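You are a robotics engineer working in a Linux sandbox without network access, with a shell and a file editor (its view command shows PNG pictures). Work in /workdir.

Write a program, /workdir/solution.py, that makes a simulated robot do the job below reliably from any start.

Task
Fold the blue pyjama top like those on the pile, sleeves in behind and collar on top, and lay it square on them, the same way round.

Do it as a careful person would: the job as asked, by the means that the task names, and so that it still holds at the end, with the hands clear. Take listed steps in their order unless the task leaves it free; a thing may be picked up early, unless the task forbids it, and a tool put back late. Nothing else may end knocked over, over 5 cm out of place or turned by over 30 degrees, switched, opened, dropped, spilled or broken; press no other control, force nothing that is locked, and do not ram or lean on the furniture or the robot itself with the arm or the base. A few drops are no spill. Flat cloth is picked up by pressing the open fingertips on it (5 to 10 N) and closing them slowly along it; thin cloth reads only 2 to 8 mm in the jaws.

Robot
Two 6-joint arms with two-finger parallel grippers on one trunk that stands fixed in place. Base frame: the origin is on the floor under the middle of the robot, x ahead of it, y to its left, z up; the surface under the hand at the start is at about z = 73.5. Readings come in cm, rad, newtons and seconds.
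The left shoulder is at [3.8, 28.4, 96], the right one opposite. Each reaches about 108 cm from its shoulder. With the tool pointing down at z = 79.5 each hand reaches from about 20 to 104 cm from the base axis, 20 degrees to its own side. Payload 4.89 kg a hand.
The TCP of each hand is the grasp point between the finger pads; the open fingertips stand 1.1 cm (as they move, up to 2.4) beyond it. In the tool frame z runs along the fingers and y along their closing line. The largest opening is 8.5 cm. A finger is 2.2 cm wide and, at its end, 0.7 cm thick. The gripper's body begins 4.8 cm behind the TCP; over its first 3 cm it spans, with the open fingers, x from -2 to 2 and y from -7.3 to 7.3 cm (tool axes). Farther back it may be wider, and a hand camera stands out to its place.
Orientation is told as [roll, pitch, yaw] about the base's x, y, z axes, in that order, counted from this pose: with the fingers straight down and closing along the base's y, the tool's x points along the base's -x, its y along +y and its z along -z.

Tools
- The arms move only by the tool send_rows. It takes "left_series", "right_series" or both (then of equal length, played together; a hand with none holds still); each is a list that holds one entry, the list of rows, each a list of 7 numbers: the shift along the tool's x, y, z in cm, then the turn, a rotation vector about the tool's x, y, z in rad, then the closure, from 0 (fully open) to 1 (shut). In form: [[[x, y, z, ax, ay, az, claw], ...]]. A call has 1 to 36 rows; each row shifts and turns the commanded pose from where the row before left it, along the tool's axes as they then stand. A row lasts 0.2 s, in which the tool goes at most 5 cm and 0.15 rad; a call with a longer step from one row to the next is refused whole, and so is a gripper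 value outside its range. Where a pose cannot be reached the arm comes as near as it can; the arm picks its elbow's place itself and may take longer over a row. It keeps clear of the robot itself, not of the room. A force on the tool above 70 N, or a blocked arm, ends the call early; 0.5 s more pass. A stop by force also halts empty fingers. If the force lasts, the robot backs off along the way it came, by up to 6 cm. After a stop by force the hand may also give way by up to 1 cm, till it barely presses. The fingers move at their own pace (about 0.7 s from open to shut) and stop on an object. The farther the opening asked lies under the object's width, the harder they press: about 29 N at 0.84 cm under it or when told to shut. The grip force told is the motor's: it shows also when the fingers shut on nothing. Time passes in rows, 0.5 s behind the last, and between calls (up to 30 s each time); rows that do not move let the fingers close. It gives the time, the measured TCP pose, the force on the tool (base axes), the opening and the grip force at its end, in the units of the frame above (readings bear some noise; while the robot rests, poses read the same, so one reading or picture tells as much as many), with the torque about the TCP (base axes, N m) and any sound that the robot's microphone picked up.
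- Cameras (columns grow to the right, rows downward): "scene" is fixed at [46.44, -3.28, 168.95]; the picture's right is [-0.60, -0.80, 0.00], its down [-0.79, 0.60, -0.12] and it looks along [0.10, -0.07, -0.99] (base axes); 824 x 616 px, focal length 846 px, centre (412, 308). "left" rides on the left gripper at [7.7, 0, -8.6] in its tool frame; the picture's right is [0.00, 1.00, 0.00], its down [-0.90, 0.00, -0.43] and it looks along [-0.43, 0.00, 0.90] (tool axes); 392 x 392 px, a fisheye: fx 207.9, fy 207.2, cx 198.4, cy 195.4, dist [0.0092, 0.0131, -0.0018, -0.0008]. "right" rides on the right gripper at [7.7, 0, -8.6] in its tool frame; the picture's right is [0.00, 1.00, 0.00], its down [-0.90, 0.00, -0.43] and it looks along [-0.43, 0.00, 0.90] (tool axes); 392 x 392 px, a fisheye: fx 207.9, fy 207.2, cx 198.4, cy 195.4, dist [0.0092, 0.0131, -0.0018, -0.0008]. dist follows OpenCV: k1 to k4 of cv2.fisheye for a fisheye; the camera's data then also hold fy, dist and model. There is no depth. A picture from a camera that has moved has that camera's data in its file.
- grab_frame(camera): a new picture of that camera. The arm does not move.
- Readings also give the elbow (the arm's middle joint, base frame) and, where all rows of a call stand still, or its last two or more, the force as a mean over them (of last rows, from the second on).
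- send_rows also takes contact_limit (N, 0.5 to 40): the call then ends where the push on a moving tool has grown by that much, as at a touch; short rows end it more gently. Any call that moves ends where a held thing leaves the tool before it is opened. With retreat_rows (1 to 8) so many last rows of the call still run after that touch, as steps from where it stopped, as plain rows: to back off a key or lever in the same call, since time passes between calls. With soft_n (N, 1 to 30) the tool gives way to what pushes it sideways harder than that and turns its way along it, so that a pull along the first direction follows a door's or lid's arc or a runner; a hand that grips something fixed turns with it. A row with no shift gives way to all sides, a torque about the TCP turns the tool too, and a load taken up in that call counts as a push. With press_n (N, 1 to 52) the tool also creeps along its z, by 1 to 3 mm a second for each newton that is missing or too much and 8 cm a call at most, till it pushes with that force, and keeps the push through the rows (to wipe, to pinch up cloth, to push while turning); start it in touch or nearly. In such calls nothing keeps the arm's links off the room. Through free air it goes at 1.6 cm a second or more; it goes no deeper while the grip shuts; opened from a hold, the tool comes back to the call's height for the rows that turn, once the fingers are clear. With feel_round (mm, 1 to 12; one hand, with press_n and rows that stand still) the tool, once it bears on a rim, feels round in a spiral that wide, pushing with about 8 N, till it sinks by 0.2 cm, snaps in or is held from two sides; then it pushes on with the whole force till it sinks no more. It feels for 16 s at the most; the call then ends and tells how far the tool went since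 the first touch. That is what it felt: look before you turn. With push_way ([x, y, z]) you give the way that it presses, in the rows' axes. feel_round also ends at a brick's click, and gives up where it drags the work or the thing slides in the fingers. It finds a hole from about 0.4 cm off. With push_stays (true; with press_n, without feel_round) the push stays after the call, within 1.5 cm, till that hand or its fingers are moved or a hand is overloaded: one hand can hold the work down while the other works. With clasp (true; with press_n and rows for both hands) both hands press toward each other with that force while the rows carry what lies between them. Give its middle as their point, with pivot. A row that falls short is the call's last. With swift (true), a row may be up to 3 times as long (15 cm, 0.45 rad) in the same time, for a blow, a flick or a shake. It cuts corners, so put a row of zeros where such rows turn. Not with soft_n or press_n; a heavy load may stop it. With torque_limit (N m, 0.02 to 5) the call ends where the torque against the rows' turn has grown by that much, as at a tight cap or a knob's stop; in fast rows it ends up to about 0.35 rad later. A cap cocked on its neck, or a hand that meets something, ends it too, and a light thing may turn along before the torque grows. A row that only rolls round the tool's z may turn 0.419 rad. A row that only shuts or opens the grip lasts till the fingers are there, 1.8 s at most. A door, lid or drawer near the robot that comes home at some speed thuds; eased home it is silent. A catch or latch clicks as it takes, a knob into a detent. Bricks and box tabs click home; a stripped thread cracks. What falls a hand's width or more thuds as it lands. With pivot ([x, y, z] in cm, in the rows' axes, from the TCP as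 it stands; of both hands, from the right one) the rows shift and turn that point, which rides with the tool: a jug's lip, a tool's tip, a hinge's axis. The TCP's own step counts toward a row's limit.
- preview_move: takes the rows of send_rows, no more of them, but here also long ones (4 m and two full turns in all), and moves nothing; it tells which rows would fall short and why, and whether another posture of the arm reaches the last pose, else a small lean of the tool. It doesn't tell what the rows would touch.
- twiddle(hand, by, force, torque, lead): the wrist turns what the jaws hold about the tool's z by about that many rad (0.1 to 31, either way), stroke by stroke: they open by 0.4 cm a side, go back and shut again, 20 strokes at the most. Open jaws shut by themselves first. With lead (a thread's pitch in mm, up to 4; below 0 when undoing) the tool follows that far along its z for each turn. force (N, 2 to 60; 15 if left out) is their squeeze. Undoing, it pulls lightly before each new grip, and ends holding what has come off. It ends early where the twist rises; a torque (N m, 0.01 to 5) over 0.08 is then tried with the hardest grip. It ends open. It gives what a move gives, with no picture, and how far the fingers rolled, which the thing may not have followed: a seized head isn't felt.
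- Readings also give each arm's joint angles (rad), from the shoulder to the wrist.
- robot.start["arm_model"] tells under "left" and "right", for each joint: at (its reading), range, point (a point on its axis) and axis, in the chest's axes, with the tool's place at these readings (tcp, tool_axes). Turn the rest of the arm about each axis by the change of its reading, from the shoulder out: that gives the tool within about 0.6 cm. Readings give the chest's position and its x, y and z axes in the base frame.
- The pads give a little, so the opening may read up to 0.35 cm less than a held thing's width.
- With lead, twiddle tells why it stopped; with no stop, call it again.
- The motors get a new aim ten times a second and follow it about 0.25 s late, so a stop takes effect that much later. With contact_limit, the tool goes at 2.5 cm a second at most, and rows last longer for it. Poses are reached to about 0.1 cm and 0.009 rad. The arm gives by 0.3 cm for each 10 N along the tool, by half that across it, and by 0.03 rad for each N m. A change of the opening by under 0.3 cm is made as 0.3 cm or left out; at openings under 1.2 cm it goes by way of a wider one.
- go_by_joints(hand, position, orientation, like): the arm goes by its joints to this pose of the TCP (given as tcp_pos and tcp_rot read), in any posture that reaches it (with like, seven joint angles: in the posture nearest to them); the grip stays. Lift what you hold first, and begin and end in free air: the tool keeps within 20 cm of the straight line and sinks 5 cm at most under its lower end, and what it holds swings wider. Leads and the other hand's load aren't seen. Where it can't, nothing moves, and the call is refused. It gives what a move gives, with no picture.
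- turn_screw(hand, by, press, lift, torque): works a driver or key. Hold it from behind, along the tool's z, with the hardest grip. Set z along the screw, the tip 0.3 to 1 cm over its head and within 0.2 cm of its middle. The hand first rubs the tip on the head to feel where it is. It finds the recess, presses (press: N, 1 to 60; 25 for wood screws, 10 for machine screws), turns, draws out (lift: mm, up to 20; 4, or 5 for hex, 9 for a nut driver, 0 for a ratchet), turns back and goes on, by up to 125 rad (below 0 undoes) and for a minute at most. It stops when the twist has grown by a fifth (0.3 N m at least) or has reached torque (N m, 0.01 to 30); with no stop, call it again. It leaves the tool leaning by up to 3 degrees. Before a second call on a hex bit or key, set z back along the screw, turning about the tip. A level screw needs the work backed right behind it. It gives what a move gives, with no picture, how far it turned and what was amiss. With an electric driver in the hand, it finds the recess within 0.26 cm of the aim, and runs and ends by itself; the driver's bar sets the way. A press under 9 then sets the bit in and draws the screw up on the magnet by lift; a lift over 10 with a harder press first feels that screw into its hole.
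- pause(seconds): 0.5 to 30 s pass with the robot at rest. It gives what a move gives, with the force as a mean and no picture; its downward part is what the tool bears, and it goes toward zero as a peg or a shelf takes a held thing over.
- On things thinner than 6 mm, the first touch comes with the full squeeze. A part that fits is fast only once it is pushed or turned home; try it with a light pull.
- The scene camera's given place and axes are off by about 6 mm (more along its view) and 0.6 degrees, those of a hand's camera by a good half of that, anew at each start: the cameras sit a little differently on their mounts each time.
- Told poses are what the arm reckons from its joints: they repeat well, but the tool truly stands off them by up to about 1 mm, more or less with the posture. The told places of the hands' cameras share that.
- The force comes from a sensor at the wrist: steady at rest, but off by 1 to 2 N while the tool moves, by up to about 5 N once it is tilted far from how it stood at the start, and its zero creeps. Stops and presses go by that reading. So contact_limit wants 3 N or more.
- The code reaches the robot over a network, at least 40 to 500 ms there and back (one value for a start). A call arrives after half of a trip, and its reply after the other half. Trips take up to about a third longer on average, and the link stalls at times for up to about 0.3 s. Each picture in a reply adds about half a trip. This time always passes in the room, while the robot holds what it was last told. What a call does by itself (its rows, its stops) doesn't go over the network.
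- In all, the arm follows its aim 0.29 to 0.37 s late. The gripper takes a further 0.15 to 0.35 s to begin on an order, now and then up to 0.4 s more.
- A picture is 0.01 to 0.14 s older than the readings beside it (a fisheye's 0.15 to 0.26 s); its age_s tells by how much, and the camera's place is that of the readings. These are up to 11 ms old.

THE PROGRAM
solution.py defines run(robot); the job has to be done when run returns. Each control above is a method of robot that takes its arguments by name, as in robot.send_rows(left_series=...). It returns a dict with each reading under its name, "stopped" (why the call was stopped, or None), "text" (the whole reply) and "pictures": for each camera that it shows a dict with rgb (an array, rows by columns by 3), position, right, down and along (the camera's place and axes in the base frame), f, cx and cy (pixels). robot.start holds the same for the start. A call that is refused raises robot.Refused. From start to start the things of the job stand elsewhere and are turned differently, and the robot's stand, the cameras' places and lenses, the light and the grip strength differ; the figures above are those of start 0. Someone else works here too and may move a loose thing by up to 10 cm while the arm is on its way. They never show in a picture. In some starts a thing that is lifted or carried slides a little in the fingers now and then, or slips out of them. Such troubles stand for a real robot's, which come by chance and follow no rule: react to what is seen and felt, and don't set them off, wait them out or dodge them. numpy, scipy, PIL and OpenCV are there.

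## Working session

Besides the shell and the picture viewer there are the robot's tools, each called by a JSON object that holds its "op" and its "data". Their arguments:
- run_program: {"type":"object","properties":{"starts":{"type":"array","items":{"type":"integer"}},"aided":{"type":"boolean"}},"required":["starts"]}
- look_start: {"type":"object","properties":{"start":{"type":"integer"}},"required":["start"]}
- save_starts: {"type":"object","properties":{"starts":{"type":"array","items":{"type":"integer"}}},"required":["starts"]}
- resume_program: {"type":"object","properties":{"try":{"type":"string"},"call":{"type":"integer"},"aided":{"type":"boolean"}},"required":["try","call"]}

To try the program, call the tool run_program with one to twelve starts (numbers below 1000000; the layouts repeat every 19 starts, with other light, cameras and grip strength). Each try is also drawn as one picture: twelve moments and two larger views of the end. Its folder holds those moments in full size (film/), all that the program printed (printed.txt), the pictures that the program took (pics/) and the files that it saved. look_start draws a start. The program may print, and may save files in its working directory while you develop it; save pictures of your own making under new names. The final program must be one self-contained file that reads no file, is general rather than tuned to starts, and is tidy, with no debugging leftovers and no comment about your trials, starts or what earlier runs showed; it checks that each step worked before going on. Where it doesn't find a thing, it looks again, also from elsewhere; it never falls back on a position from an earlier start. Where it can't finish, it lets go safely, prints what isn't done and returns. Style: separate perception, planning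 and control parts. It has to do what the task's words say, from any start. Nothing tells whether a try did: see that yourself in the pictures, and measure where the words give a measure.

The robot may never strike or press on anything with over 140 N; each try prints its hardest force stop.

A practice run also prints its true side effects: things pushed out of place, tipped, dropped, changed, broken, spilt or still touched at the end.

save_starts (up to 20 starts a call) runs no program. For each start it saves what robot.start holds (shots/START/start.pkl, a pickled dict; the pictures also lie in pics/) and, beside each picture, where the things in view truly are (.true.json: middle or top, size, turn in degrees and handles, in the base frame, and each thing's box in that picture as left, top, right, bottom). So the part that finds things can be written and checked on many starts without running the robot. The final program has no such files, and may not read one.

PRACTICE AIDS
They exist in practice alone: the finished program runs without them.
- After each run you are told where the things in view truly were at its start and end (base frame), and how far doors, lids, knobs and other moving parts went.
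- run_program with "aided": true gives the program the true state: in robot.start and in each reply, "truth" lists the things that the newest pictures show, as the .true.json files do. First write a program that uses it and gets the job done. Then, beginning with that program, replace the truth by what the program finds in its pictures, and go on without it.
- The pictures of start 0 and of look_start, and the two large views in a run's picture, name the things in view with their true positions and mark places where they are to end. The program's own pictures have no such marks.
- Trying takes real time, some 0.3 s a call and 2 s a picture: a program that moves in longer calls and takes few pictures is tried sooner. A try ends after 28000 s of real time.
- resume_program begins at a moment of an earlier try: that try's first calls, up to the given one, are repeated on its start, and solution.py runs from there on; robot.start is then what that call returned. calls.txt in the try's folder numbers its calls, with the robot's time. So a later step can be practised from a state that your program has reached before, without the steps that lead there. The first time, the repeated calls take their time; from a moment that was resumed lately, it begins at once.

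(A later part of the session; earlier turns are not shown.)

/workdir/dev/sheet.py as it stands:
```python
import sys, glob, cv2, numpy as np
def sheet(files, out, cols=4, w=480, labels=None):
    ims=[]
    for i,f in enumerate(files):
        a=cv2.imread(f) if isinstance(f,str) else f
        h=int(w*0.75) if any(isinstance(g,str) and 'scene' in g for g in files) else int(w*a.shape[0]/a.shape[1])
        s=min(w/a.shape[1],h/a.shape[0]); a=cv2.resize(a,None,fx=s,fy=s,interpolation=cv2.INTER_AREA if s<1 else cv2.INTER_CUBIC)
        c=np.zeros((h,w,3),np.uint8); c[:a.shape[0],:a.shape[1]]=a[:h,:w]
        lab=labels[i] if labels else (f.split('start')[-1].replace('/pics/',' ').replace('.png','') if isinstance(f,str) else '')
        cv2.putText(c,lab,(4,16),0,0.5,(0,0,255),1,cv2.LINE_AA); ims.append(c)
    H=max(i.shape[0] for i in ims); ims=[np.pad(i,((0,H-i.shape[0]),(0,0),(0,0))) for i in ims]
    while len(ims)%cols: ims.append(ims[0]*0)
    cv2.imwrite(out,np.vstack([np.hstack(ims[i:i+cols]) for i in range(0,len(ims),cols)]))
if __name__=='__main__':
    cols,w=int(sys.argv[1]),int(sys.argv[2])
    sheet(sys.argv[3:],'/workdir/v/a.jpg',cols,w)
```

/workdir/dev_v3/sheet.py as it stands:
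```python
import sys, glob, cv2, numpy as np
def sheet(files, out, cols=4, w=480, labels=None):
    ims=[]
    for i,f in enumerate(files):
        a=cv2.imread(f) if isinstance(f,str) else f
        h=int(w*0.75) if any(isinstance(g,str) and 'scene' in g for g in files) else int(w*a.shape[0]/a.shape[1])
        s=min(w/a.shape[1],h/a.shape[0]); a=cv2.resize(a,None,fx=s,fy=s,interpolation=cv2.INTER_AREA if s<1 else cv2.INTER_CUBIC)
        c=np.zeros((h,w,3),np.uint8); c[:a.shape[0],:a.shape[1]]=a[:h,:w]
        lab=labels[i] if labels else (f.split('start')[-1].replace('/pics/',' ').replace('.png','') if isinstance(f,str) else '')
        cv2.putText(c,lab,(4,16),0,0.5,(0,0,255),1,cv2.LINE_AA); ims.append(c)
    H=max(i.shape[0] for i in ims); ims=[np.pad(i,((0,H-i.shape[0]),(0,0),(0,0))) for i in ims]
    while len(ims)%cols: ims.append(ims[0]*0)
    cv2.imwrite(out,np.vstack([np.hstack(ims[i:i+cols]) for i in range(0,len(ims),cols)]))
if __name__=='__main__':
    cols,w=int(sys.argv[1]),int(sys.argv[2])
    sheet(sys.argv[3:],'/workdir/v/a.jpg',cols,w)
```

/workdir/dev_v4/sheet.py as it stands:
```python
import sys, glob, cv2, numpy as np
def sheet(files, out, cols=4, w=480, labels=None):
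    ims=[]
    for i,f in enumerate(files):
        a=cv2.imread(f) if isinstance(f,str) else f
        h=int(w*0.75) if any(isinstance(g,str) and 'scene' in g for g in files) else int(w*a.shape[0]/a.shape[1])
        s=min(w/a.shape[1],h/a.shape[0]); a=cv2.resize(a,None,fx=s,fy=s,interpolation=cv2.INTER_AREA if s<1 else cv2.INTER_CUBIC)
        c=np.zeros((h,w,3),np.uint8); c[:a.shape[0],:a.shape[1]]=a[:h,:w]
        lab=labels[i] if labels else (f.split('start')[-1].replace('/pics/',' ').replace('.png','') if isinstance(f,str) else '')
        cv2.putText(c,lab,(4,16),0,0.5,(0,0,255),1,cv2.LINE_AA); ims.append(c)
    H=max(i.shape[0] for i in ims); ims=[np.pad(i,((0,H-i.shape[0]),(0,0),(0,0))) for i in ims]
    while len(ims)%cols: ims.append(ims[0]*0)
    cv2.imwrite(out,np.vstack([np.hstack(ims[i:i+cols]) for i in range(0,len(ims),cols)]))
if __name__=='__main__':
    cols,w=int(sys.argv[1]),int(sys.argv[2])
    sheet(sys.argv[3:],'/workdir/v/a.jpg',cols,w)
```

{"op": "run_program", "data": {"starts": [57,58,42,45,47,48,69,52,53,54,74,75], "aided": true}}

```text
start 57: the program ran to its end; ended at 740 s after 308 calls; force stops 0; side effects: none; picture: runs/021_start57/film.png
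truly, at the start (base frame, cm): blue pyjama top middle [66.6, -9.2, 77.0], its own corners (two of the hem, then the upper outer ends) [[67.8, -13.7, 73.8], [67.9, -9.5, 73.6], [73.1, -3.6, 73.6], [56.7, -12.7, 73.6]], the middle of its top edge [64.4, -4.1, 74.1], 21% lying open; folded pyjama top middle [72.1, -53.6, 76.6], turned -80.0 degrees; folded pyjama top middle [72.0, -52.6, 74.5], turned -82.0 degrees
truly, at the end (base frame, cm): blue pyjama top middle [69.9, -54.0, 78.7], its own corners (two of the hem, then the upper outer ends) [[74.0, -45.1, 78.2], [76.9, -55.6, 78.8], [70.9, -53.3, 78.2], [75.9, -55.6, 79.7]], the middle of its top edge [82.3, -52.3, 77.8], 31% lying open

start 58: the program ran to its end; ended at 350 s after 161 calls; force stops 0; side effects: none; picture: runs/021_start58/film.png
truly, at the start (base frame, cm): blue pyjama top middle [52.8, -21.9, 77.0], its own corners (two of the hem, then the upper outer ends) [[54.0, -26.3, 73.8], [54.1, -22.2, 73.6], [59.3, -16.3, 73.6], [42.9, -25.3, 73.6]], the middle of its top edge [50.6, -16.8, 74.2], 21% lying open; folded pyjama top middle [45.9, -68.9, 76.6], turned -99.0 degrees; folded pyjama top middle [45.7, -69.1, 74.5], turned -101.0 degrees; laundry tub middle [83.7, 4.0, 75.7], turned -86.0 degrees
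truly, at the end (base frame, cm): blue pyjama top middle [45.0, -67.6, 78.9], its own corners (two of the hem, then the upper outer ends) [[53.6, -64.7, 78.7], [51.5, -70.8, 78.5], [46.7, -67.9, 78.2], [48.0, -71.5, 79.6]], the middle of its top edge [57.3, -69.1, 77.8], 29% lying open

start 42: the program ran to its end; ended at 452 s after 179 calls; force stops 0; side effects: none; picture: runs/021_start42/film.png
truly, at the start (base frame, cm): blue pyjama top middle [45.9, -20.6, 77.0], its own corners (two of the hem, then the upper outer ends) [[47.4, -25.0, 73.8], [47.2, -20.9, 73.6], [52.1, -14.7, 73.6], [36.2, -24.5, 73.6]], the middle of its top edge [43.5, -15.7, 74.2], 21% lying open; laundry tub middle [78.7, -1.0, 75.7], turned -86.0 degrees; folded pyjama top middle [46.7, -79.8, 76.6], turned -60.0 degrees; folded pyjama top middle [46.3, -79.9, 74.5], turned -62.0 degrees; grey paperback book middle [78.0, 32.0, 105.5], turned -84.0 degrees; front half of the grey paperback book middle [78.0, 32.0, 106.4], turned to -0.0 degrees (shut 0.0, open 180.0); cover of the grey paperback book middle [78.0, 32.0, 106.9], turned to -0.0 degrees (shut 0.0, open 180.0)
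truly, at the end (base frame, cm): blue pyjama top middle [44.6, -80.0, 78.9], its own corners (two of the hem, then the upper outer ends) [[48.1, -71.1, 78.5], [51.9, -79.2, 78.8], [47.1, -80.9, 78.8], [49.5, -80.7, 80.0]], the middle of its top edge [54.9, -73.5, 77.8], 30% lying open; cover of the grey paperback book middle [78.0, 32.0, 106.9], turned to -0.0 degrees (shut 0.0, open 180.0); front half of the grey paperback book middle [78.0, 32.0, 106.4], turned to -0.0 degrees (shut 0.0, open 180.0); grey paperback book middle [78.0, 32.0, 105.5], turned -84.0 degrees
truly, parts that move: front half of the grey paperback book turns from 0 (shut) to 180 (open) degrees: -0 at the start, -0 to -0 on the way, -0 at the end; cover of the grey paperback book turns from 0 (shut) to 180 (open) degrees: -0 at the start, -0 to -0 on the way, -0 at the end

start 45: the program ran to its end; ended at 432 s after 178 calls; force stops 0; side effects: none; picture: runs/021_start45/film.png
truly, at the start (base frame, cm): blue pyjama top middle [56.4, -27.3, 77.0], its own corners (two of the hem, then the upper outer ends) [[56.7, -31.9, 73.8], [57.6, -27.8, 73.6], [63.7, -22.9, 73.6], [46.0, -28.9, 73.6]], the middle of its top edge [55.1, -21.9, 74.1], 21% lying open; folded pyjama top middle [53.9, -78.8, 76.6], turned -84.0 degrees; folded pyjama top middle [53.9, -78.1, 74.5], turned -87.0 degrees
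truly, at the end (base frame, cm): blue pyjama top middle [52.2, -77.5, 78.8], its own corners (two of the hem, then the upper outer ends) [[56.0, -70.8, 78.5], [57.1, -78.3, 78.4], [54.9, -79.0, 78.6], [59.4, -78.9, 79.0]], the middle of its top edge [65.6, -76.8, 77.7], 32% lying open
truly, parts that move: cover of the grey paperback book turns from 0 (shut) to 180 (open) degrees: -0 at the start, -0 to -0 on the way, -0 at the end; front half of the grey paperback book turns from 0 (shut) to 180 (open) degrees: -0 at the start, -0 to -0 on the way, -0 at the end

start 47: the program ran to its end; ended at 337 s after 149 calls; force stops 0; side effects: none; picture: runs/021_start47/film.png
truly, at the start (base frame, cm): blue pyjama top middle [48.9, -7.7, 77.0], its own corners (two of the hem, then the upper outer ends) [[50.5, -12.1, 73.8], [50.2, -7.9, 73.6], [54.9, -1.6, 73.6], [39.4, -11.9, 73.6]], the middle of its top edge [46.3, -2.8, 74.2], 20% lying open; folded pyjama top middle [56.1, -63.2, 76.6], turned -108.0 degrees; folded pyjama top middle [55.9, -62.7, 74.5], turned -111.0 degrees; laundry tub middle [78.7, 9.0, 75.7], turned -86.0 degrees; cover of the grey paperback book middle [78.0, 42.0, 106.9], turned to -0.0 degrees (shut 0.0, open 180.0); front half of the grey paperback book middle [78.0, 42.0, 106.4], turned to -0.0 degrees (shut 0.0, open 180.0); grey paperback book middle [78.0, 42.0, 105.5], turned -84.0 degrees
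truly, at the end (base frame, cm): blue pyjama top middle [54.5, -62.6, 78.8], its own corners (two of the hem, then the upper outer ends) [[62.9, -59.4, 78.5], [60.8, -67.8, 78.6], [55.2, -64.2, 79.0], [56.7, -66.8, 79.2]], the middle of its top edge [65.8, -66.7, 77.9], 31% lying open; cover of the grey paperback book middle [78.0, 42.0, 106.9], turned to -0.0 degrees (shut 0.0, open 180.0); front half of the grey paperback book middle [78.0, 42.0, 106.4], turned to -0.0 degrees (shut 0.0, open 180.0); grey paperback book middle [78.0, 42.0, 105.5], turned -84.0 degrees
truly, parts that move: cover of the grey paperback book turns from 0 (shut) to 180 (open) degrees: -0 at the start, -0 to -0 on the way, -0 at the end; front half of the grey paperback book turns from 0 (shut) to 180 (open) degrees: -0 at the start, -0 to -0 on the way, -0 at the end

start 48: the program ran to its end; ended at 386 s after 176 calls; force stops 0; side effects: none; picture: runs/021_start48/film.png
truly, at the start (base frame, cm): blue pyjama top middle [39.3, -14.1, 77.0], its own corners (two of the hem, then the upper outer ends) [[38.5, -18.7, 73.8], [40.4, -15.0, 73.6], [47.6, -11.9, 73.6], [28.9, -13.0, 73.6]], the middle of its top edge [39.5, -8.6, 74.2], 20% lying open; cover of the grey paperback book middle [73.0, 47.0, 106.9], turned to -0.0 degrees (shut 0.0, open 180.0); front half of the grey paperback book middle [73.0, 47.0, 106.4], turned to -0.0 degrees (shut 0.0, open 180.0); grey paperback book middle [73.0, 47.0, 105.5], turned -84.0 degrees; laundry tub middle [73.7, 14.0, 75.7], turned -86.0 degrees; folded pyjama top middle [41.4, -53.8, 76.6], turned -117.0 degrees; folded pyjama top middle [41.2, -53.0, 74.5], turned -119.0 degrees
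truly, at the end (base frame, cm): blue pyjama top middle [40.5, -52.0, 78.8], its own corners (two of the hem, then the upper outer ends) [[48.8, -48.1, 79.1], [46.1, -56.7, 78.5], [39.7, -55.3, 79.1], [44.3, -54.8, 79.3]], the middle of its top edge [50.9, -58.5, 77.8], 30% lying open; cover of the grey paperback book middle [73.0, 47.0, 106.9], turned to -0.0 degrees (shut 0.0, open 180.0); front half of the grey paperback book middle [73.0, 47.0, 106.4], turned to -0.0 degrees (shut 0.0, open 180.0); grey paperback book middle [73.0, 47.0, 105.5], turned -84.0 degrees; folded pyjama top middle [41.5, -53.9, 76.6], turned -117.0 degrees; folded pyjama top middle [41.2, -53.0, 74.5], turned -119.0 degrees
truly, parts that move: cover of the grey paperback book turns from 0 (shut) to 180 (open) degrees: -0 at the start, -0 to -0 on the way, -0 at the end; front half of the grey paperback book turns from 0 (shut) to 180 (open) degrees: -0 at the start, -0 to -0 on the way, -0 at the end

start 69: the program ran to its end; ended at 357 s after 151 calls; force stops 0; side effects: none; picture: runs/021_start69/film.png
truly, at the start (base frame, cm): blue pyjama top middle [62.2, -2.1, 77.0], its own corners (two of the hem, then the upper outer ends) [[64.1, -6.3, 73.8], [63.5, -2.2, 73.6], [67.6, 4.5, 73.6], [53.0, -7.2, 73.6]], the middle of its top edge [59.1, 2.5, 74.2], 20% lying open; folded pyjama top middle [56.6, -54.4, 76.6], turned -74.0 degrees; folded pyjama top middle [56.4, -53.6, 74.5], turned -77.0 degrees
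truly, at the end (base frame, cm): blue pyjama top middle [54.7, -54.3, 78.8], its own corners (two of the hem, then the upper outer ends) [[59.1, -46.2, 78.6], [63.1, -54.9, 78.5], [55.4, -57.7, 78.9], [58.2, -50.1, 78.2]], the middle of its top edge [67.0, -52.9, 77.8], 32% lying open; folded pyjama top middle [55.9, -55.2, 76.6], turned -74.0 degrees
truly, parts that move: cover of the grey paperback book turns from 0 (shut) to 180 (open) degrees: -0 at the start, -0 to -0 on the way, -0 at the end; front half of the grey paperback book turns from 0 (shut) to 180 (open) degrees: -0 at the start, -0 to -0 on the way, -0 at the end

start 52: the program ran to its end; ended at 105 s after 48 calls; force stops 0; side effects: none; picture: runs/021_start52/film.png
truly, at the start (base frame, cm): blue pyjama top middle [39.5, -2.9, 77.0], its own corners (two of the hem, then the upper outer ends) [[41.8, -6.9, 73.8], [40.8, -2.8, 73.6], [44.2, 4.3, 73.6], [30.9, -8.8, 73.6]], the middle of its top edge [36.0, 1.4, 74.2], 20% lying open; laundry tub middle [73.7, 14.0, 75.7], turned -86.0 degrees; folded pyjama top middle [41.6, -55.1, 76.6], turned -69.0 degrees; folded pyjama top middle [41.3, -54.7, 74.5], turned -72.0 degrees; grey paperback book middle [73.0, 47.0, 105.5], turned -84.0 degrees; front half of the grey paperback book middle [73.0, 47.0, 106.4], turned to -0.0 degrees (shut 0.0, open 180.0); cover of the grey paperback book middle [73.0, 47.0, 106.9], turned to -0.0 degrees (shut 0.0, open 180.0)
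truly, at the end (base frame, cm): blue pyjama top middle [39.5, -2.9, 77.0], its own corners (two of the hem, then the upper outer ends) [[41.8, -6.9, 73.8], [40.8, -2.8, 73.6], [44.2, 4.3, 73.6], [30.9, -8.8, 73.6]], the middle of its top edge [36.0, 1.4, 74.2], 20% lying open; cover of the grey paperback book middle [73.0, 47.0, 106.9], turned to -0.0 degrees (shut 0.0, open 180.0); front half of the grey paperback book middle [73.0, 47.0, 106.4], turned to -0.0 degrees (shut 0.0, open 180.0); grey paperback book middle [73.0, 47.0, 105.5], turned -84.0 degrees; folded pyjama top middle [41.6, -55.1, 76.6], turned -69.0 degrees; folded pyjama top middle [41.3, -54.7, 74.5], turned -72.0 degrees
truly, parts that move: front half of the grey paperback book turns from 0 (shut) to 180 (open) degrees: -0 at the start, -0 to -0 on the way, -0 at the end; cover of the grey paperback book turns from 0 (shut) to 180 (open) degrees: -0 at the start, -0 to -0 on the way, -0 at the end

start 53: the program ran to its end; ended at 294 s after 132 calls; force stops 0; side effects: none; picture: runs/021_start53/film.png
truly, at the start (base frame, cm): blue pyjama top middle [64.7, -24.5, 77.0], its own corners (two of the hem, then the upper outer ends) [[66.6, -28.7, 73.8], [66.0, -24.6, 73.6], [70.0, -17.9, 73.6], [55.5, -29.7, 73.6]], the middle of its top edge [61.6, -19.9, 74.1], 20% lying open; folded pyjama top middle [65.5, -72.1, 76.6], turned -105.0 degrees; folded pyjama top middle [65.3, -71.9, 74.5], turned -107.0 degrees
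truly, at the end (base frame, cm): blue pyjama top middle [64.0, -71.3, 78.8], its own corners (two of the hem, then the upper outer ends) [[71.7, -67.5, 78.5], [70.1, -74.8, 78.5], [66.2, -73.5, 78.4], [67.7, -73.7, 79.6]], the middle of its top edge [75.1, -76.1, 77.8], 31% lying open
truly, parts that move: front half of the grey paperback book turns from 0 (shut) to 180 (open) degrees: -0 at the start, -0 to -0 on the way, -0 at the end; cover of the grey paperback book turns from 0 (shut) to 180 (open) degrees: -0 at the start, -0 to -0 on the way, -0 at the end

start 54: the program ran to its end; ended at 255 s after 119 calls; force stops 0; side effects: none; picture: runs/021_start54/film.png
truly, at the start (base frame, cm): blue pyjama top middle [54.1, -12.5, 77.0], its own corners (two of the hem, then the upper outer ends) [[53.1, -17.0, 73.8], [55.1, -13.3, 73.6], [62.4, -10.5, 73.6], [43.8, -10.9, 73.6]], the middle of its top edge [54.5, -6.9, 74.1], 21% lying open; folded pyjama top middle [53.2, -64.1, 76.6], turned -104.0 degrees; folded pyjama top middle [53.0, -63.9, 74.5], turned -106.0 degrees
truly, at the end (base frame, cm): blue pyjama top middle [52.5, -62.6, 78.8], its own corners (two of the hem, then the upper outer ends) [[60.8, -58.0, 79.2], [57.7, -67.7, 78.8], [56.2, -64.7, 78.9], [57.0, -64.8, 79.9]], the middle of its top edge [63.9, -66.1, 77.8], 31% lying open

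start 74: the program ran to its end; ended at 354 s after 143 calls; force stops 0; side effects: none; picture: runs/021_start74/film.png
truly, at the start (base frame, cm): blue pyjama top middle [65.8, -14.6, 77.0], its own corners (two of the hem, then the upper outer ends) [[67.3, -19.0, 73.8], [67.1, -14.9, 73.6], [72.0, -8.7, 73.6], [56.1, -18.6, 73.6]], the middle of its top edge [63.4, -9.7, 74.1], 20% lying open; folded pyjama top middle [55.1, -51.1, 76.6], turned -92.0 degrees; folded pyjama top middle [54.9, -51.0, 74.5], turned -95.0 degrees
truly, at the end (base frame, cm): blue pyjama top middle [53.4, -50.3, 78.8], its own corners (two of the hem, then the upper outer ends) [[61.5, -44.0, 78.6], [61.1, -53.3, 78.6], [54.4, -53.5, 78.5], [57.3, -52.7, 79.7]], the middle of its top edge [65.3, -50.6, 77.8], 31% lying open; folded pyjama top middle [55.1, -51.1, 76.6], turned -92.0 degrees; folded pyjama top middle [54.9, -51.0, 74.5], turned -95.0 degrees

start 75: the program ran to its end; ended at 289 s after 132 calls; force stops 0; side effects: none; picture: runs/021_start75/film.png
truly, at the start (base frame, cm): blue pyjama top middle [60.8, -42.9, 77.0], its own corners (two of the hem, then the upper outer ends) [[60.8, -47.6, 73.8], [62.0, -43.6, 73.6], [68.5, -39.2, 73.6], [50.4, -43.7, 73.6]], the middle of its top edge [60.0, -37.5, 74.1], 21% lying open; grey paperback book middle [93.0, 17.0, 105.5], turned -84.0 degrees; front half of the grey paperback book middle [93.0, 17.0, 106.4], turned to -0.0 degrees (shut 0.0, open 180.0); cover of the grey paperback book middle [93.0, 17.0, 106.9], turned to -0.0 degrees (shut 0.0, open 180.0)
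truly, at the end (base frame, cm): blue pyjama top middle [68.3, -93.9, 78.7], its own corners (two of the hem, then the upper outer ends) [[73.4, -87.6, 78.6], [75.7, -96.6, 78.5], [72.6, -88.2, 78.8], [71.6, -91.2, 78.8]], the middle of its top edge [80.5, -93.2, 78.3], 32% lying open
truly, parts that move: front half of the grey paperback book turns from 0 (shut) to 180 (open) degrees: -0 at the start, -0 to -0 on the way, -0 at the end; cover of the grey paperback book turns from 0 (shut) to 180 (open) degrees: -0 at the start, -0 to -0 on the way, -0 at the end
```

```bash
cd /workdir/dev; python3 tr.py 021; for s in 52 57; do echo == $s; grep -v "^  mv" ../runs/021_start$s/log.txt | cut -c1-190 | head -90; done
```

```text
021  42 turn   3.2 log   3.4 size 20.7 x 18.6 pk 23.1 x 18.4 mid [-1.3  0.8] edges [-1.4  0.6] [-1.0  1.0] corner 4.3 neck [10.2  1.4] top 81.0 cost 6.44 n 94 [ 0.    0.01  0.03  0.11  0.74  9.34 28.78 47.69] lever 37.1 trim -0.0
021  45 turn   8.8 log   3.0 size 24.3 x 17.7 pk 24.4 x 18.4 mid [-0.3  1.9] edges [-1.2  1.4] [1.8 1.1] corner 5.4 neck [11.8  0.8] top 81.0 cost 5.39 n 93 [-0.01  0.37  1.37  4.62 12.83 32.78 71.8  89.66] lever 35.5 trim -0.7
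021  47 turn  -1.3 log  -1.6 size 21.5 x 18.1 pk 23.2 x 18.6 mid [-0.8  0.1] edges [-0.3  0.2] [-1.1 -0.1] corner 2.1 neck [10.4 -0.3] top 81.3 cost 12.82 n 93 [  0.08   1.77   6.15  19.98  43.07  70.26 100.77 121.15] lever 37.3 trim -3.1
021  48 turn   9.6 log   2.9 size 22.4 x 18.3 pk 23.2 x 18.2 mid [-0.9  1.6] edges [-0.7  0.7] [0.4 0.9] corner 4.5 neck [10.5  0.2] top 81.2 cost 9.88 n 94 [ -0.     0.68   2.45   8.19  22.48  53.5   93.46 117.74] lever 36.6 trim -1.3
/021_start52 -
021  53 turn   2.8 log  -0.8 size 19.7 x 19.0 pk 22.7 x 18.6 mid [-0.7  1.0] edges [-1.4  0.5] [-0.6  1.9] corner 3.9 neck [10.8  0.1] top 81.2 cost 23.23 n 92 [  0.41   3.04   9.92  30.86  57.12  75.9   93.8  106.28] lever 37.9 trim -4.5
021  54 turn  -5.3 log  -1.2 size 20.2 x 19.5 pk 23.0 x 19.3 mid [-0.8  1.3] edges [ 0.7 -0.2] [-2.0  2.3] corner 2.9 neck [10.9  0.7] top 81.2 cost 7.39 n 93 [ -0.01   0.63   2.28   7.62  20.96  50.23  89.01 112.85] lever 38.7 trim -1.2
021  57 turn  10.0 log   1.8 size 23.9 x 18.0 pk 23.9 x 18.4 mid [-1.0  2.0] edges [-1.8  1.0] [1.0 1.9] corner 5.2 neck [10.6  1.1] top 80.9 cost 7.35 n 88 [  0.04   0.54   1.85   6.04  16.59  41.53  85.78 104.12] lever 36.1 trim -0.9
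021  58 turn   1.1 log  -1.0 size 21.0 x 18.2 pk 22.9 x 18.6 mid [-0.5  0.6] edges [0.1 1.2] [-1.1  0.5] corner 2.3 neck [11.3  1.6] top 81.0 cost 6.08 n 97 [-0.02  0.35  1.32  4.46 12.4  31.77 70.76 96.35] lever 37.6 trim -0.7
021  69 turn  -2.2 log  -0.4 size 20.5 x 19.4 pk 23.4 x 19.6 mid [-0.4  0.8] edges [0.3 0.1] [-0.8  1.3] corner 2.7 neck [11.3 -0.8] top 80.8 cost 10.55 n 77 [ 0.02  0.21  0.69  2.24  6.74 28.17 67.88 96.94] lever 38.6 trim -0.3
021  74 turn   1.2 log   2.5 size 20.9 x 18.4 pk 23.1 x 19.5 mid [-1.4  0.8] edges [-0.9  0.6] [-1.5  1.5] corner 3.9 neck [10.2  0.9] top 80.7 cost 10.68 n 84 [ -0.02   0.47   1.77   5.97  16.53  41.48  86.16 113.55] lever 38.9 trim -1.0
021  75 turn  -1.7 log  -3.9 size 21.9 x 18.3 pk 24.3 x 19.3 mid [-1.2  0.3] edges [-0.9  0.1] [-1.3  0.2] corner 2.1 neck [10.4 -0.8] top 80.9 cost 19.09 n 103 [ 0.55  3.15 10.13 30.86 45.91 54.3  64.67 73.34] lever 37.0 trim -4.3
== 52
MOUNT 4 [ 0.33 -0.21 -0.05  0.01 -0.17 -0.23  0.62] 77.16
PILE [ 41.73 -55.03] 20.4 22.3 x 18.4 top 78.0 [([41.6, -55.1, 76.6], -69.0), ([41.3, -54.7, 74.5], -72.0)]
SITE [ 24. -18.] 0.09999999999999999 table [20.  89.2 32.6] [(array([60.3 , -4.01]), array([88.6 , 31.67]))]
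Starting over: the loose top is not to be seen.
Not done: the loose top is not to be seen.
== 57
MOUNT 4 [ 0.21 -0.05 -0.22 -0.12 -0.06 -0.22 -1.21] 77.19
PILE [ 72.01 -53.42] 10.3 22.7 x 18.6 top 78.0 [([72.1, -53.6, 76.6], -80.0), ([72.0, -52.6, 74.5], -82.0)]
SITE [39.2 -8. ] 0.0 table [ 39.2 108.4  32.6] [(array([79.32, -3.74]), array([108.78,  32.5 ]))]
VIEW 1 area 269 [66.14 -9.17] [([[67.8, -13.7, 73.8], [67.9, -9.5, 73.6], [73.1, -3.6, 73.6], [56.7, -12.7, 73.6]], [64.4, -4.1, 74.1], 85.2)]
PLAN twists 1 cost 0.18
VIEW 2 area 880 [ 63.74 -17.72] [([[50.1, -31.6, 73.7], [51.6, -5.3, 73.7], [73.5, 1.2, 74.3], [72.9, -39.8, 73.6]], [66.3, -15.8, 74.1], 77.4)]
FLAT [ 49.36 -17.39] 0.01 L 27.8 w 30.8 flat 0.507 marks 2 [25.76 20.84] [ 26.11 -22.96]
PLAN twists 1 cost 1.34
VIEW 3 area 1343 [ 60.   -18.47] [([[39.3, -33.2, 73.8], [39.2, -5.0, 73.7], [69.0, -0.2, 74.5], [68.7, -33.0, 73.6]], [80.6, -18.4, 73.7], 77.1)]
FLAT [ 39.39 -18.72] 0.00 L 42.2 w 31.4 flat 0.938 marks 0 [31.28 20.82] [ 31.75 -18.58]
PLAN twists 1 cost 0.03
VIEW 4 area 1387 [58.83 -9.75] [([[36.6, -23.3, 72.8], [38.8, 5.5, 73.7], [68.5, 10.2, 74.2], [66.1, -28.7, 73.6]], [79.3, -11.0, 73.7], 76.3)]
FLAT [37.79 -8.73] -0.06 L 42.4 w 31.5 flat 0.961 marks 0 [31.22 22.48] [ 32.38 -20.32]
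PLAN twists 1 cost 0.07
VIEW 5 area 1403 [ 59.67 -19.31] [([[39.3, -34.8, 73.7], [38.7, -4.8, 73.7], [67.9, 1.5, 74.3], [69.0, -38.1, 73.6]], [80.3, -19.4, 73.7], 76.2)]
FLAT [ 38.21 -19.4 ] -0.01 L 43.0 w 31.4 flat 0.960 marks 0 [31.44 22.8 ] [ 33.71 -19.99]
PLAN twists 1 cost 0.03
VIEW 6 area 1434 [60.39 -8.69] [([[39.3, -23.9, 73.7], [39.3, 6.4, 73.7], [68.9, 12.5, 74.5], [72.0, -31.8, 74.1]], [80.9, -8.4, 73.7], 76.1)]
FLAT [38.61 -8.54] -0.00 L 43.2 w 31.3 flat 0.967 marks 0 [31.35 22.99] [ 32.63 -24.2 ]
PLAN twists 1 cost 0.13
VIEW 7 area 1119 [59.97 -4.64] [([[39.6, -13.7, 75.3], [39.3, 6.4, 73.7], [68.9, 12.5, 74.5], [71.7, -5.3, 75.3]], [81.1, -8.2, 73.7], 76.0)]
SIDE -1 [-9.66 -9.65 -9.64 -9.64 -9.43 -9.22 -8.81 -8.81 -8.8  -8.79]
PLAN twists 1 cost 0.13
VIEW 8 area 796 [59.42 -9.37] [([[39.5, -13.8, 75.3], [39.3, -3.9, 75.4], [68.7, -12.1, 74.6], [72.0, -6.6, 75.1]], [81.2, -9.5, 73.7], 76.7)]
SIDE 1 [9.1  9.04 9.18 9.32 9.26 9.2  8.93 8.87 9.01 8.95]
STRIP [38.23 -8.91] -0.02 L 43.9 w 18.6
PLAN twists 1 cost inf
PLAN twists 5 cost 1.25
VIEW 9 area 405 [53.31 -8.64] [([[47.6, -13.4, 74.4], [47.2, -3.6, 74.4], [49.3, -9.5, 74.8], [49.7, -5.4, 75.5]], [41.5, -8.3, 73.8], 79.5)]
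PACKET [64.11 -8.35] -3.12 L 23.0 w 18.4 marks [10.39 -0.14] ['its front is not all on top']
Starting over: its front is not all on top.
VIEW 10 area 424 [53.31 -8.75] [([[47.6, -13.4, 74.4], [47.2, -3.6, 74.4], [49.3, -9.5, 74.8], [49.7, -5.4, 75.5]], [41.5, -8.3, 73.8], 79.5)]
PLAN twists 1 cost 0.17
VIEW 11 area 646 [ 66.33 -16.19] [([[47.5, -8.3, 73.8], [58.4, -0.8, 75.3], [57.4, -9.8, 75.5], [60.7, -33.9, 73.8]], [74.8, -26.9, 74.1], 77.1)]
PLAN twists 1 cost 0.16
VIEW 12 area 732 [ 66.36 -19.47] [([[71.9, -2.1, 77.5], [54.4, -3.2, 73.7], [56.7, -36.2, 74.1], [62.2, -30.0, 74.7]], [76.4, -38.8, 76.4], 78.1)]
FLAT [ 62.14 -37.69] 1.38 L 38.8 w 18.8 flat 0.516 marks 0 [31.85 14.74] [37.76 -8.15]
PLAN twists 1 cost 1.34
VIEW 13 area 1320 [ 59.45 -20.35] [([[61.4, 0.4, 73.7], [40.1, -4.2, 73.7], [39.1, -35.7, 75.0], [83.0, -22.4, 73.6]], [64.9, -39.1, 73.7], 76.5)]
PLAN twists 1 cost 0.17
Trying again: an arm did not get to its place.
VIEW 14 area 1320 [ 59.44 -20.35] [([[61.4, 0.4, 73.7], [40.1, -4.2, 73.7], [39.1, -35.7, 75.0], [83.0, -22.4, 73.6]], [64.9, -39.1, 73.7], 76.5)]
PLAN twists 1 cost 0.17
VIEW 15 area 927 [ 64.88 -20.08] [([[62.8, -14.3, 73.7], [73.5, 2.9, 74.5], [47.6, -6.9, 74.8], [74.7, -38.3, 73.6]], [54.5, -31.5, 73.7], 77.2)]
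PLAN twists 1 cost 0.16
VIEW 16 area 946 [ 62.63 -21.32] [([[51.2, -34.9, 73.8], [47.2, -7.8, 73.8], [72.5, -1.5, 75.7], [71.0, -39.4, 73.6]], [63.9, -19.2, 76.0], 77.7)]
FLAT [ 46.98 -20.87] -0.07 L 30.4 w 30.4 flat 0.567 marks 2 [25.48 23.27] [ 29.36 -18.56]
PLAN twists 1 cost 1.34
VIEW 17 area 1320 [ 59.99 -21.35] [([[41.3, -35.7, 73.7], [40.0, -6.8, 74.4], [70.2, -4.8, 73.6], [68.1, -39.6, 73.7]], [80.6, -22.0, 73.7], 76.7)]
FLAT [ 39.19 -20.77] -0.05 L 42.4 w 30.9 flat 0.914 marks 0 [34.48 19.69] [ 34.13 -17.97]
PLAN twists 1 cost 0.03
VIEW 18 area 1386 [60.08 -8.95] [([[41.6, -23.6, 73.7], [39.1, 6.3, 74.1], [69.0, 9.1, 73.6], [72.1, -32.1, 74.1]], [80.4, -7.7, 73.7], 76.5)]
FLAT [38.41 -8.57] -0.00 L 43.0 w 30.6 flat 0.941 marks 0 [34.92 19.49] [ 33.28 -23.91]
PLAN twists 1 cost 0.26
VIEW 19 area 1394 [ 60.59 -19.37] [([[41.8, -32.4, 74.1], [39.3, -4.6, 74.2], [69.0, 0.1, 73.6], [73.1, -42.5, 74.3]], [80.7, -18.4, 73.7], 76.3)]
FLAT [ 39.   -19.09] -0.01 L 42.9 w 30.8 flat 0.947 marks 0 [31.57 21.44] [ 34.86 -22.72]
PLAN twists 1 cost 0.03
VIEW 20 area 1411 [60.45 -8.98] [([[41.4, -22.0, 74.0], [39.1, 6.1, 74.4], [68.7, 10.8, 73.6], [72.9, -32.3, 74.0]], [80.7, -8.0, 73.7], 75.7)]
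FLAT [38.6  -8.81] -0.00 L 43.2 w 30.8 flat 0.950 marks 0 [34.1  20.77] [ 33.72 -23.63]
PLAN twists 1 cost 0.24
VIEW 21 area 1401 [ 61.03 -19.61] [([[41.5, -32.3, 73.9], [39.6, -4.6, 74.5], [69.2, 0.4, 73.6], [73.4, -42.9, 74.4]], [81.1, -18.9, 73.7], 75.7)]
FLAT [ 39.6  -19.46] -0.01 L 42.6 w 30.8 flat 0.955 marks 0 [28.26 22.45] [ 34.35 -22.51]
PLAN twists 1 cost 0.03
VIEW 22 area 1417 [59.76 -9.04] [([[39.5, -21.0, 73.9], [39.3, 7.2, 74.6], [68.6, 11.3, 73.6], [71.2, -33.0, 74.2]], [79.8, -9.0, 73.7], 75.7)]
FLAT [38.08 -8.12] -0.04 L 42.9 w 30.6 flat 0.952 marks 0 [28.73 23.02] [ 33.99 -23.39]
PLAN twists 1 cost 0.13
VIEW 23 area 1104 [59.47 -4.97] [([[39.2, -14.4, 74.7], [39.1, 7.0, 74.6], [68.6, 11.3, 73.6], [72.2, -6.4, 75.4]], [80.0, -8.6, 73.7], 76.0)]
SIDE -1 [-9.64 -9.65 -9.85 -9.47 -9.46 -9.09 -8.7  -8.71 -8.71 -8.7 ]
PLAN twists 1 cost 0.17
VIEW 24 area 781 [58.77 -9.96] [([[39.0, -14.8, 74.7], [38.5, -4.6, 75.3], [67.4, -11.8, 75.0], [72.1, -7.7, 75.1]], [80.0, -9.9, 73.7], 76.8)]
SIDE 1 [8.76 8.72 9.06 9.19 9.31 9.26 9.2  9.51 9.46 9.6 ]
STRIP [38.12 -9.05] -0.05 L 43.1 w 18.4
PLAN twists 1 cost 14.00
PLAN twists 5 cost 0.90
VIEW 25 area 412 [52.44 -9.53] [([[47.6, -15.9, 74.4], [46.9, -5.1, 74.5], [52.2, -8.9, 74.0], [47.8, -6.4, 75.5]], [40.9, -7.6, 73.7], 77.5)]
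PACKET [ 63.41 -10.03] 3.10 L 23.9 w 18.4 marks [11.37  0.02] []
PILE [ 71.96 -54.49] 8.9 22.6 x 19.4 top 78.0 [([72.0, -55.0, 76.6], -81.0), ([72.0, -53.3, 74.5], -83.0)]
TOW cost 7.35 n 88 [  0.04   0.54   1.85   6.04  16.59  41.53  85.78 104.12] lever 36.1 trim -0.9
PLAN twists 1 cost 1.20
MID [9.59 6.9 ] neck [23.45 12.52] 73.7 corners [10.52  6.24] [24.88  4.2 ] [18.96 22.03] [-0.46 15.64]
MID [0.02 0.1 ] neck [17.29  6.8 ] 73.7 corners [ 0.83 -0.75] [17.65 -1.25] [14.84 17.  ] [-5.93 11.03]
VIEW 26 area 444 [ 70.6  -53.86] [([[73.9, -45.0, 78.2], [76.8, -55.4, 78.9], [70.7, -53.1, 78.1], [75.6, -55.0, 79.8]], [81.9, -51.4, 77.8], 80.8)]
STACK union [-13.59  -9.58] [11.89 11.51] ('miss 1.5', array([-0.97,  0.79]), 'turn 3.4') over 2.3
TRUE pile [(array([-0.04, -0.51]), -81.0), (array([0.22, 1.17]), -83.0)] corners [-11.14  -8.36] [11.15 -6.32] [ 7.45 11.88] [-13.74   9.77] neck [10.34  2.01] 77.8 own [3.44 9.58] [ 4.68 -1
NUDGE [(2.3, array([1.6 , 7.21]), array([0.22, 0.54])), (3.1, array([ 1.6 , -7.21]), array([ 0.21, -0.43])), (2.9, array([18.37,  7.21]), array([ 1.49, -1.05])), (0.5, array([18.37, -7.21]),
PLAN twists 1 cost 0.05
VIEW 27 area 431 [ 70.83 -54.13] [([[74.0, -45.1, 78.2], [76.9, -55.6, 78.8], [70.9, -53.3, 78.2], [75.9, -55.6, 79.7]], [82.3, -52.3, 77.8], 80.9)]
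STACK union [-13.28  -9.97] [11.67 10.96] ('miss 0.7', array([ 0.03, -0.35]), 'turn 1.8') over 2.0
TRUE pile [(array([-0.04, -0.51]), -81.0), (array([0.22, 1.17]), -83.0)] corners [-11.06  -8.47] [12.48 -4.31] [ 7.87 11.31] [-13.29   9.4 ] neck [10.6   1.06] 77.8 own [3.52 9.47] [ 4.75 -1
NUDGE [(1.4, array([1.6 , 7.21]), array([0.29, 0.62])), (1.6, array([ 1.6 , -7.21]), array([-0.5,  0.5])), (1.2, array([18.37,  7.21]), array([0.11, 0.04])), (1.7, array([18.37, -7.21]), arr
```

```bash
cd /workdir/dev; cat tr.py u3.py rows.py; python3 u3.py 021 "57 58 42 45 47 48 69 53 54 74 75"
```

```text
# tr.py RUN : true placement table
import re,sys,glob,numpy as np
np.set_printoptions(precision=1,suppress=True,linewidth=220,floatmode='fixed')
num=lambda l:[float(x) for x in re.findall(r'-?\d+\.?\d*(?:e-?\d+)?',l)]
for run in sys.argv[1:]:
  for d in sorted(glob.glob(f'/workdir/runs/{run}_start*'),key=lambda d:int(d.split('start')[-1])):
    L=open(d+'/log.txt').read().split('\n')
    T=[l for l in L if l.startswith('TRUE')]
    if not T: print(d[-12:],'-'); continue
    t=T[0] if run<'020' else T[-1]
    c=np.array(num(t.split('corners')[1].split('neck')[0])).reshape(4,2); neck=num(t.split('neck')[1].split('own')[0]); top=num(t.split('top')[-1])[0]
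    e=c-np.roll(c,1,0); a=np.degrees(np.arctan2(e[:,1],e[:,0])); k=np.argmin(np.abs(a)); ln=np.linalg.norm(e,axis=1)
    half=np.array([11.45,9.45]); ce=np.linalg.norm(c-np.sign(c)*half,axis=1)
    st=[num(l) for l in L if l.startswith('STACK')]; st=st[0] if run<'020' else st[-1]
    pk=[l for l in L if l.startswith('PACKET')][-1]; tow=[l for l in L if l.startswith('TOW')]
    print(d.split('/')[-1][:3],d.split('start')[-1].rjust(3),'turn %5.1f log %5.1f'%(a[k],st[7] if len(st)>7 else 99),'size %.1f x %.1f'%(ln[k],ln[k-1]),'pk %.1f x %.1f'%tuple(num(pk)[3:5]),'mid',c.mean(0),'edges',c.min(0)+half,c.max(0)-half,'corner %.1f'%ce.max(),'neck',np.array(neck[:2]),'top %.1f'%top,tow[-1][4:] if tow else '')
# u3.py RUN "starts" : strip / packet / first placement
import cv2,numpy as np,sys,re
from sheet import sheet
run=sys.argv[1]; ims,labs=[],[]
for s in sys.argv[2].split():
    v=0; got={}
    for l in open(f'/workdir/runs/{run}_start{s}/log.txt'):
        if l.startswith('VIEW'): v=int(l.split()[1])
        for k in ('STRIP','PACKET'):
            if l.startswith(k): got[k]=v
        if l.startswith('STACK'): got.setdefault('STACK',v)
    for k,c in (('STRIP',85),('PACKET',160),('STACK',160)):
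        a=cv2.imread(f'/workdir/runs/{run}_start{s}/o_{got[k]}.png')[c:-c,c:-c] if k in got else np.zeros((99,99,3),np.uint8)
        a=np.clip((a/np.percentile(a,90).clip(1))**0.85*250,0,255).astype(np.uint8)
        ims.append(a); labs.append(f'{s}/{got.get(k)}')
sheet(ims,'/workdir/v/a.jpg',int(sys.argv[3]) if len(sys.argv)>3 else 9,int(sys.argv[4]) if len(sys.argv)>4 else 215,labs)
# rows.py RUN "starts" "tags" W [crop]
import sys,cv2,numpy as np,os
from sheet import sheet
run,starts,tags,w=sys.argv[1],sys.argv[2].split(),sys.argv[3].split(),int(sys.argv[4])
crop=int(sys.argv[5]) if len(sys.argv)>5 else 0
cols=int(sys.argv[6]) if len(sys.argv)>6 else len(tags)
ims,labs=[],[]
for s in starts:
    for t in tags:
        t,_,c=t.partition(':'); c=int(c) if c else crop
        f=f'/workdir/runs/{run}_start{s}/'+(t if t[0]=='k' else 'o_'+t)+'.png'
        a=cv2.imread(f) if os.path.exists(f) else np.zeros((640,640,3),np.uint8)
        if c: a=a[c:-c,c:-c]
        a=np.clip((a/255.0)**0.8*275,0,255).astype(np.uint8)
        ims.append(a); labs.append(f'{s}/{t}')
sheet(ims,'/workdir/v/'+(sys.argv[7] if len(sys.argv)>7 else 'a')+'.jpg',cols,w,labs)
```

View /workdir/v/a.jpg

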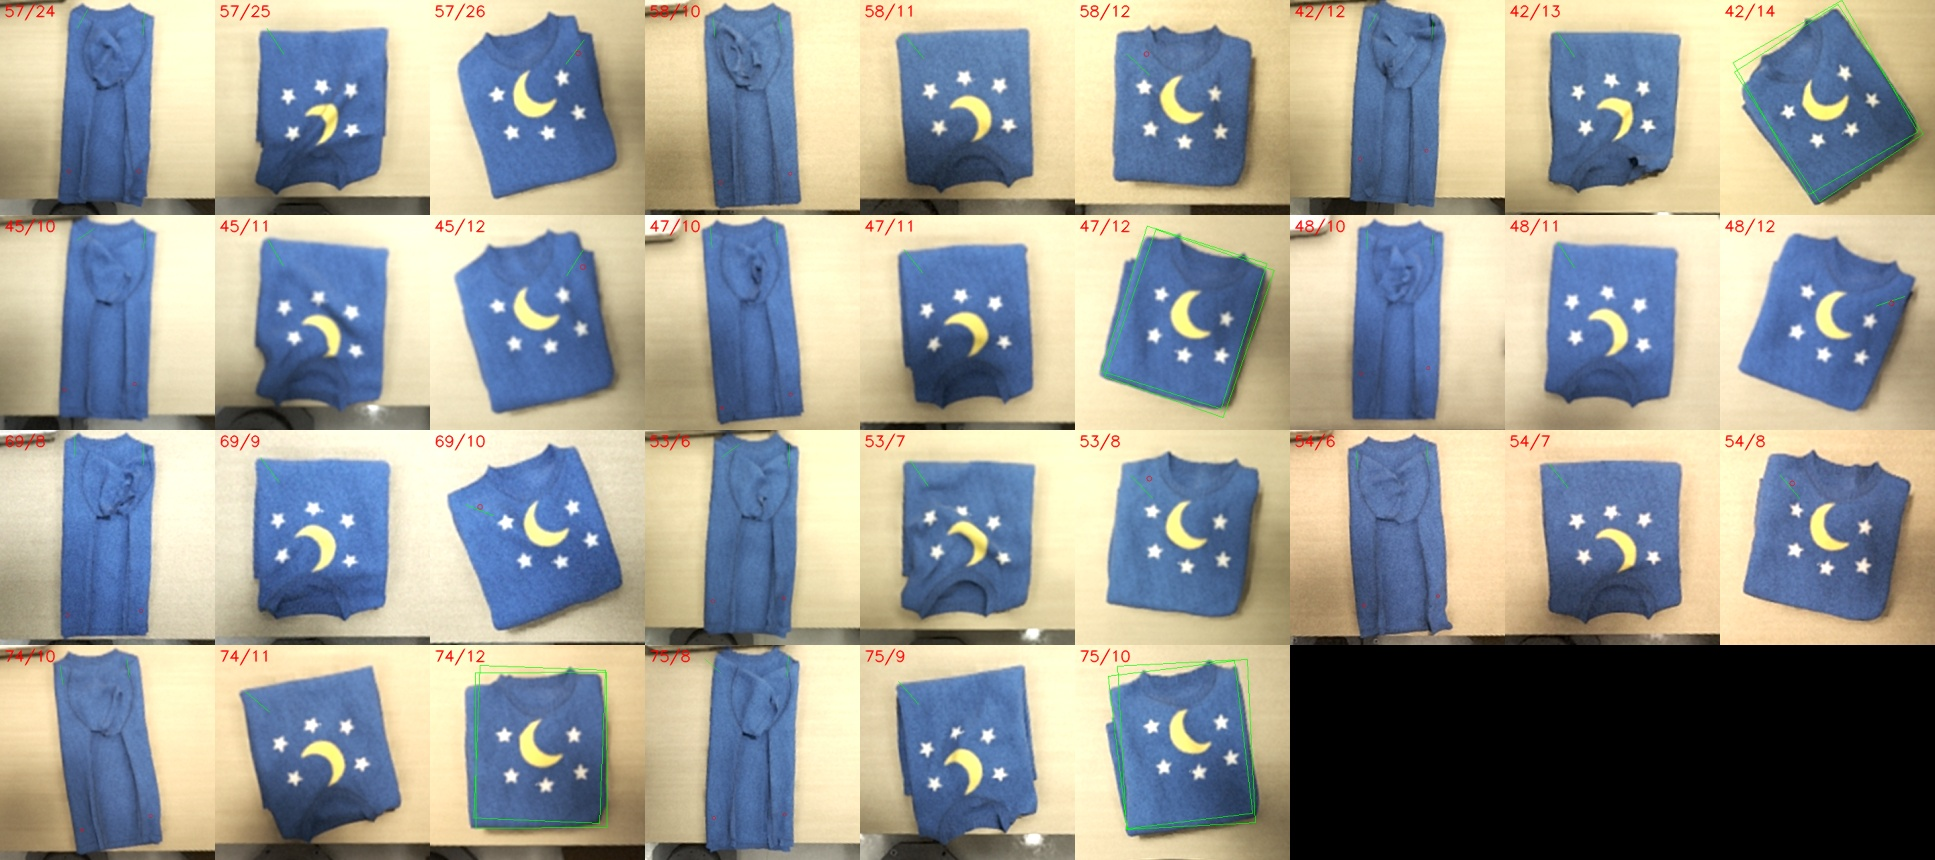

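```bash
cd /workdir/dev; cp -r /workdir/dev /workdir/dev_v5; ls ../runs/021_start52/pics | grep png | tr '\n' ' '; python3 - <<'EOF'
import glob,cv2
from sheet import sheet
fs=sorted(glob.glob('/workdir/runs/021_start52/pics/*.png'))
fs=[f for f in fs if 'scene' not in f][2:18]
sheet([cv2.imread(f) for f in fs],'/workdir/v/b.jpg',6,300,[f.split('/')[-1] for f in fs])
EOF
```

```text
000_left.png 000_right.png 000_scene.png 002_left.png 003_right.png 006_right.png 008_right.png 011_right.png 014_right.png 017_right.png 019_right.png 022_left.png 025_right.png 027_right.png 030_right.png 033_right.png 036_right.png 038_right.png 041_right.png 044_right.png 046_right.png 049_right.png 052_right.png 055_right.png 057_right.png 060_right.png 
```

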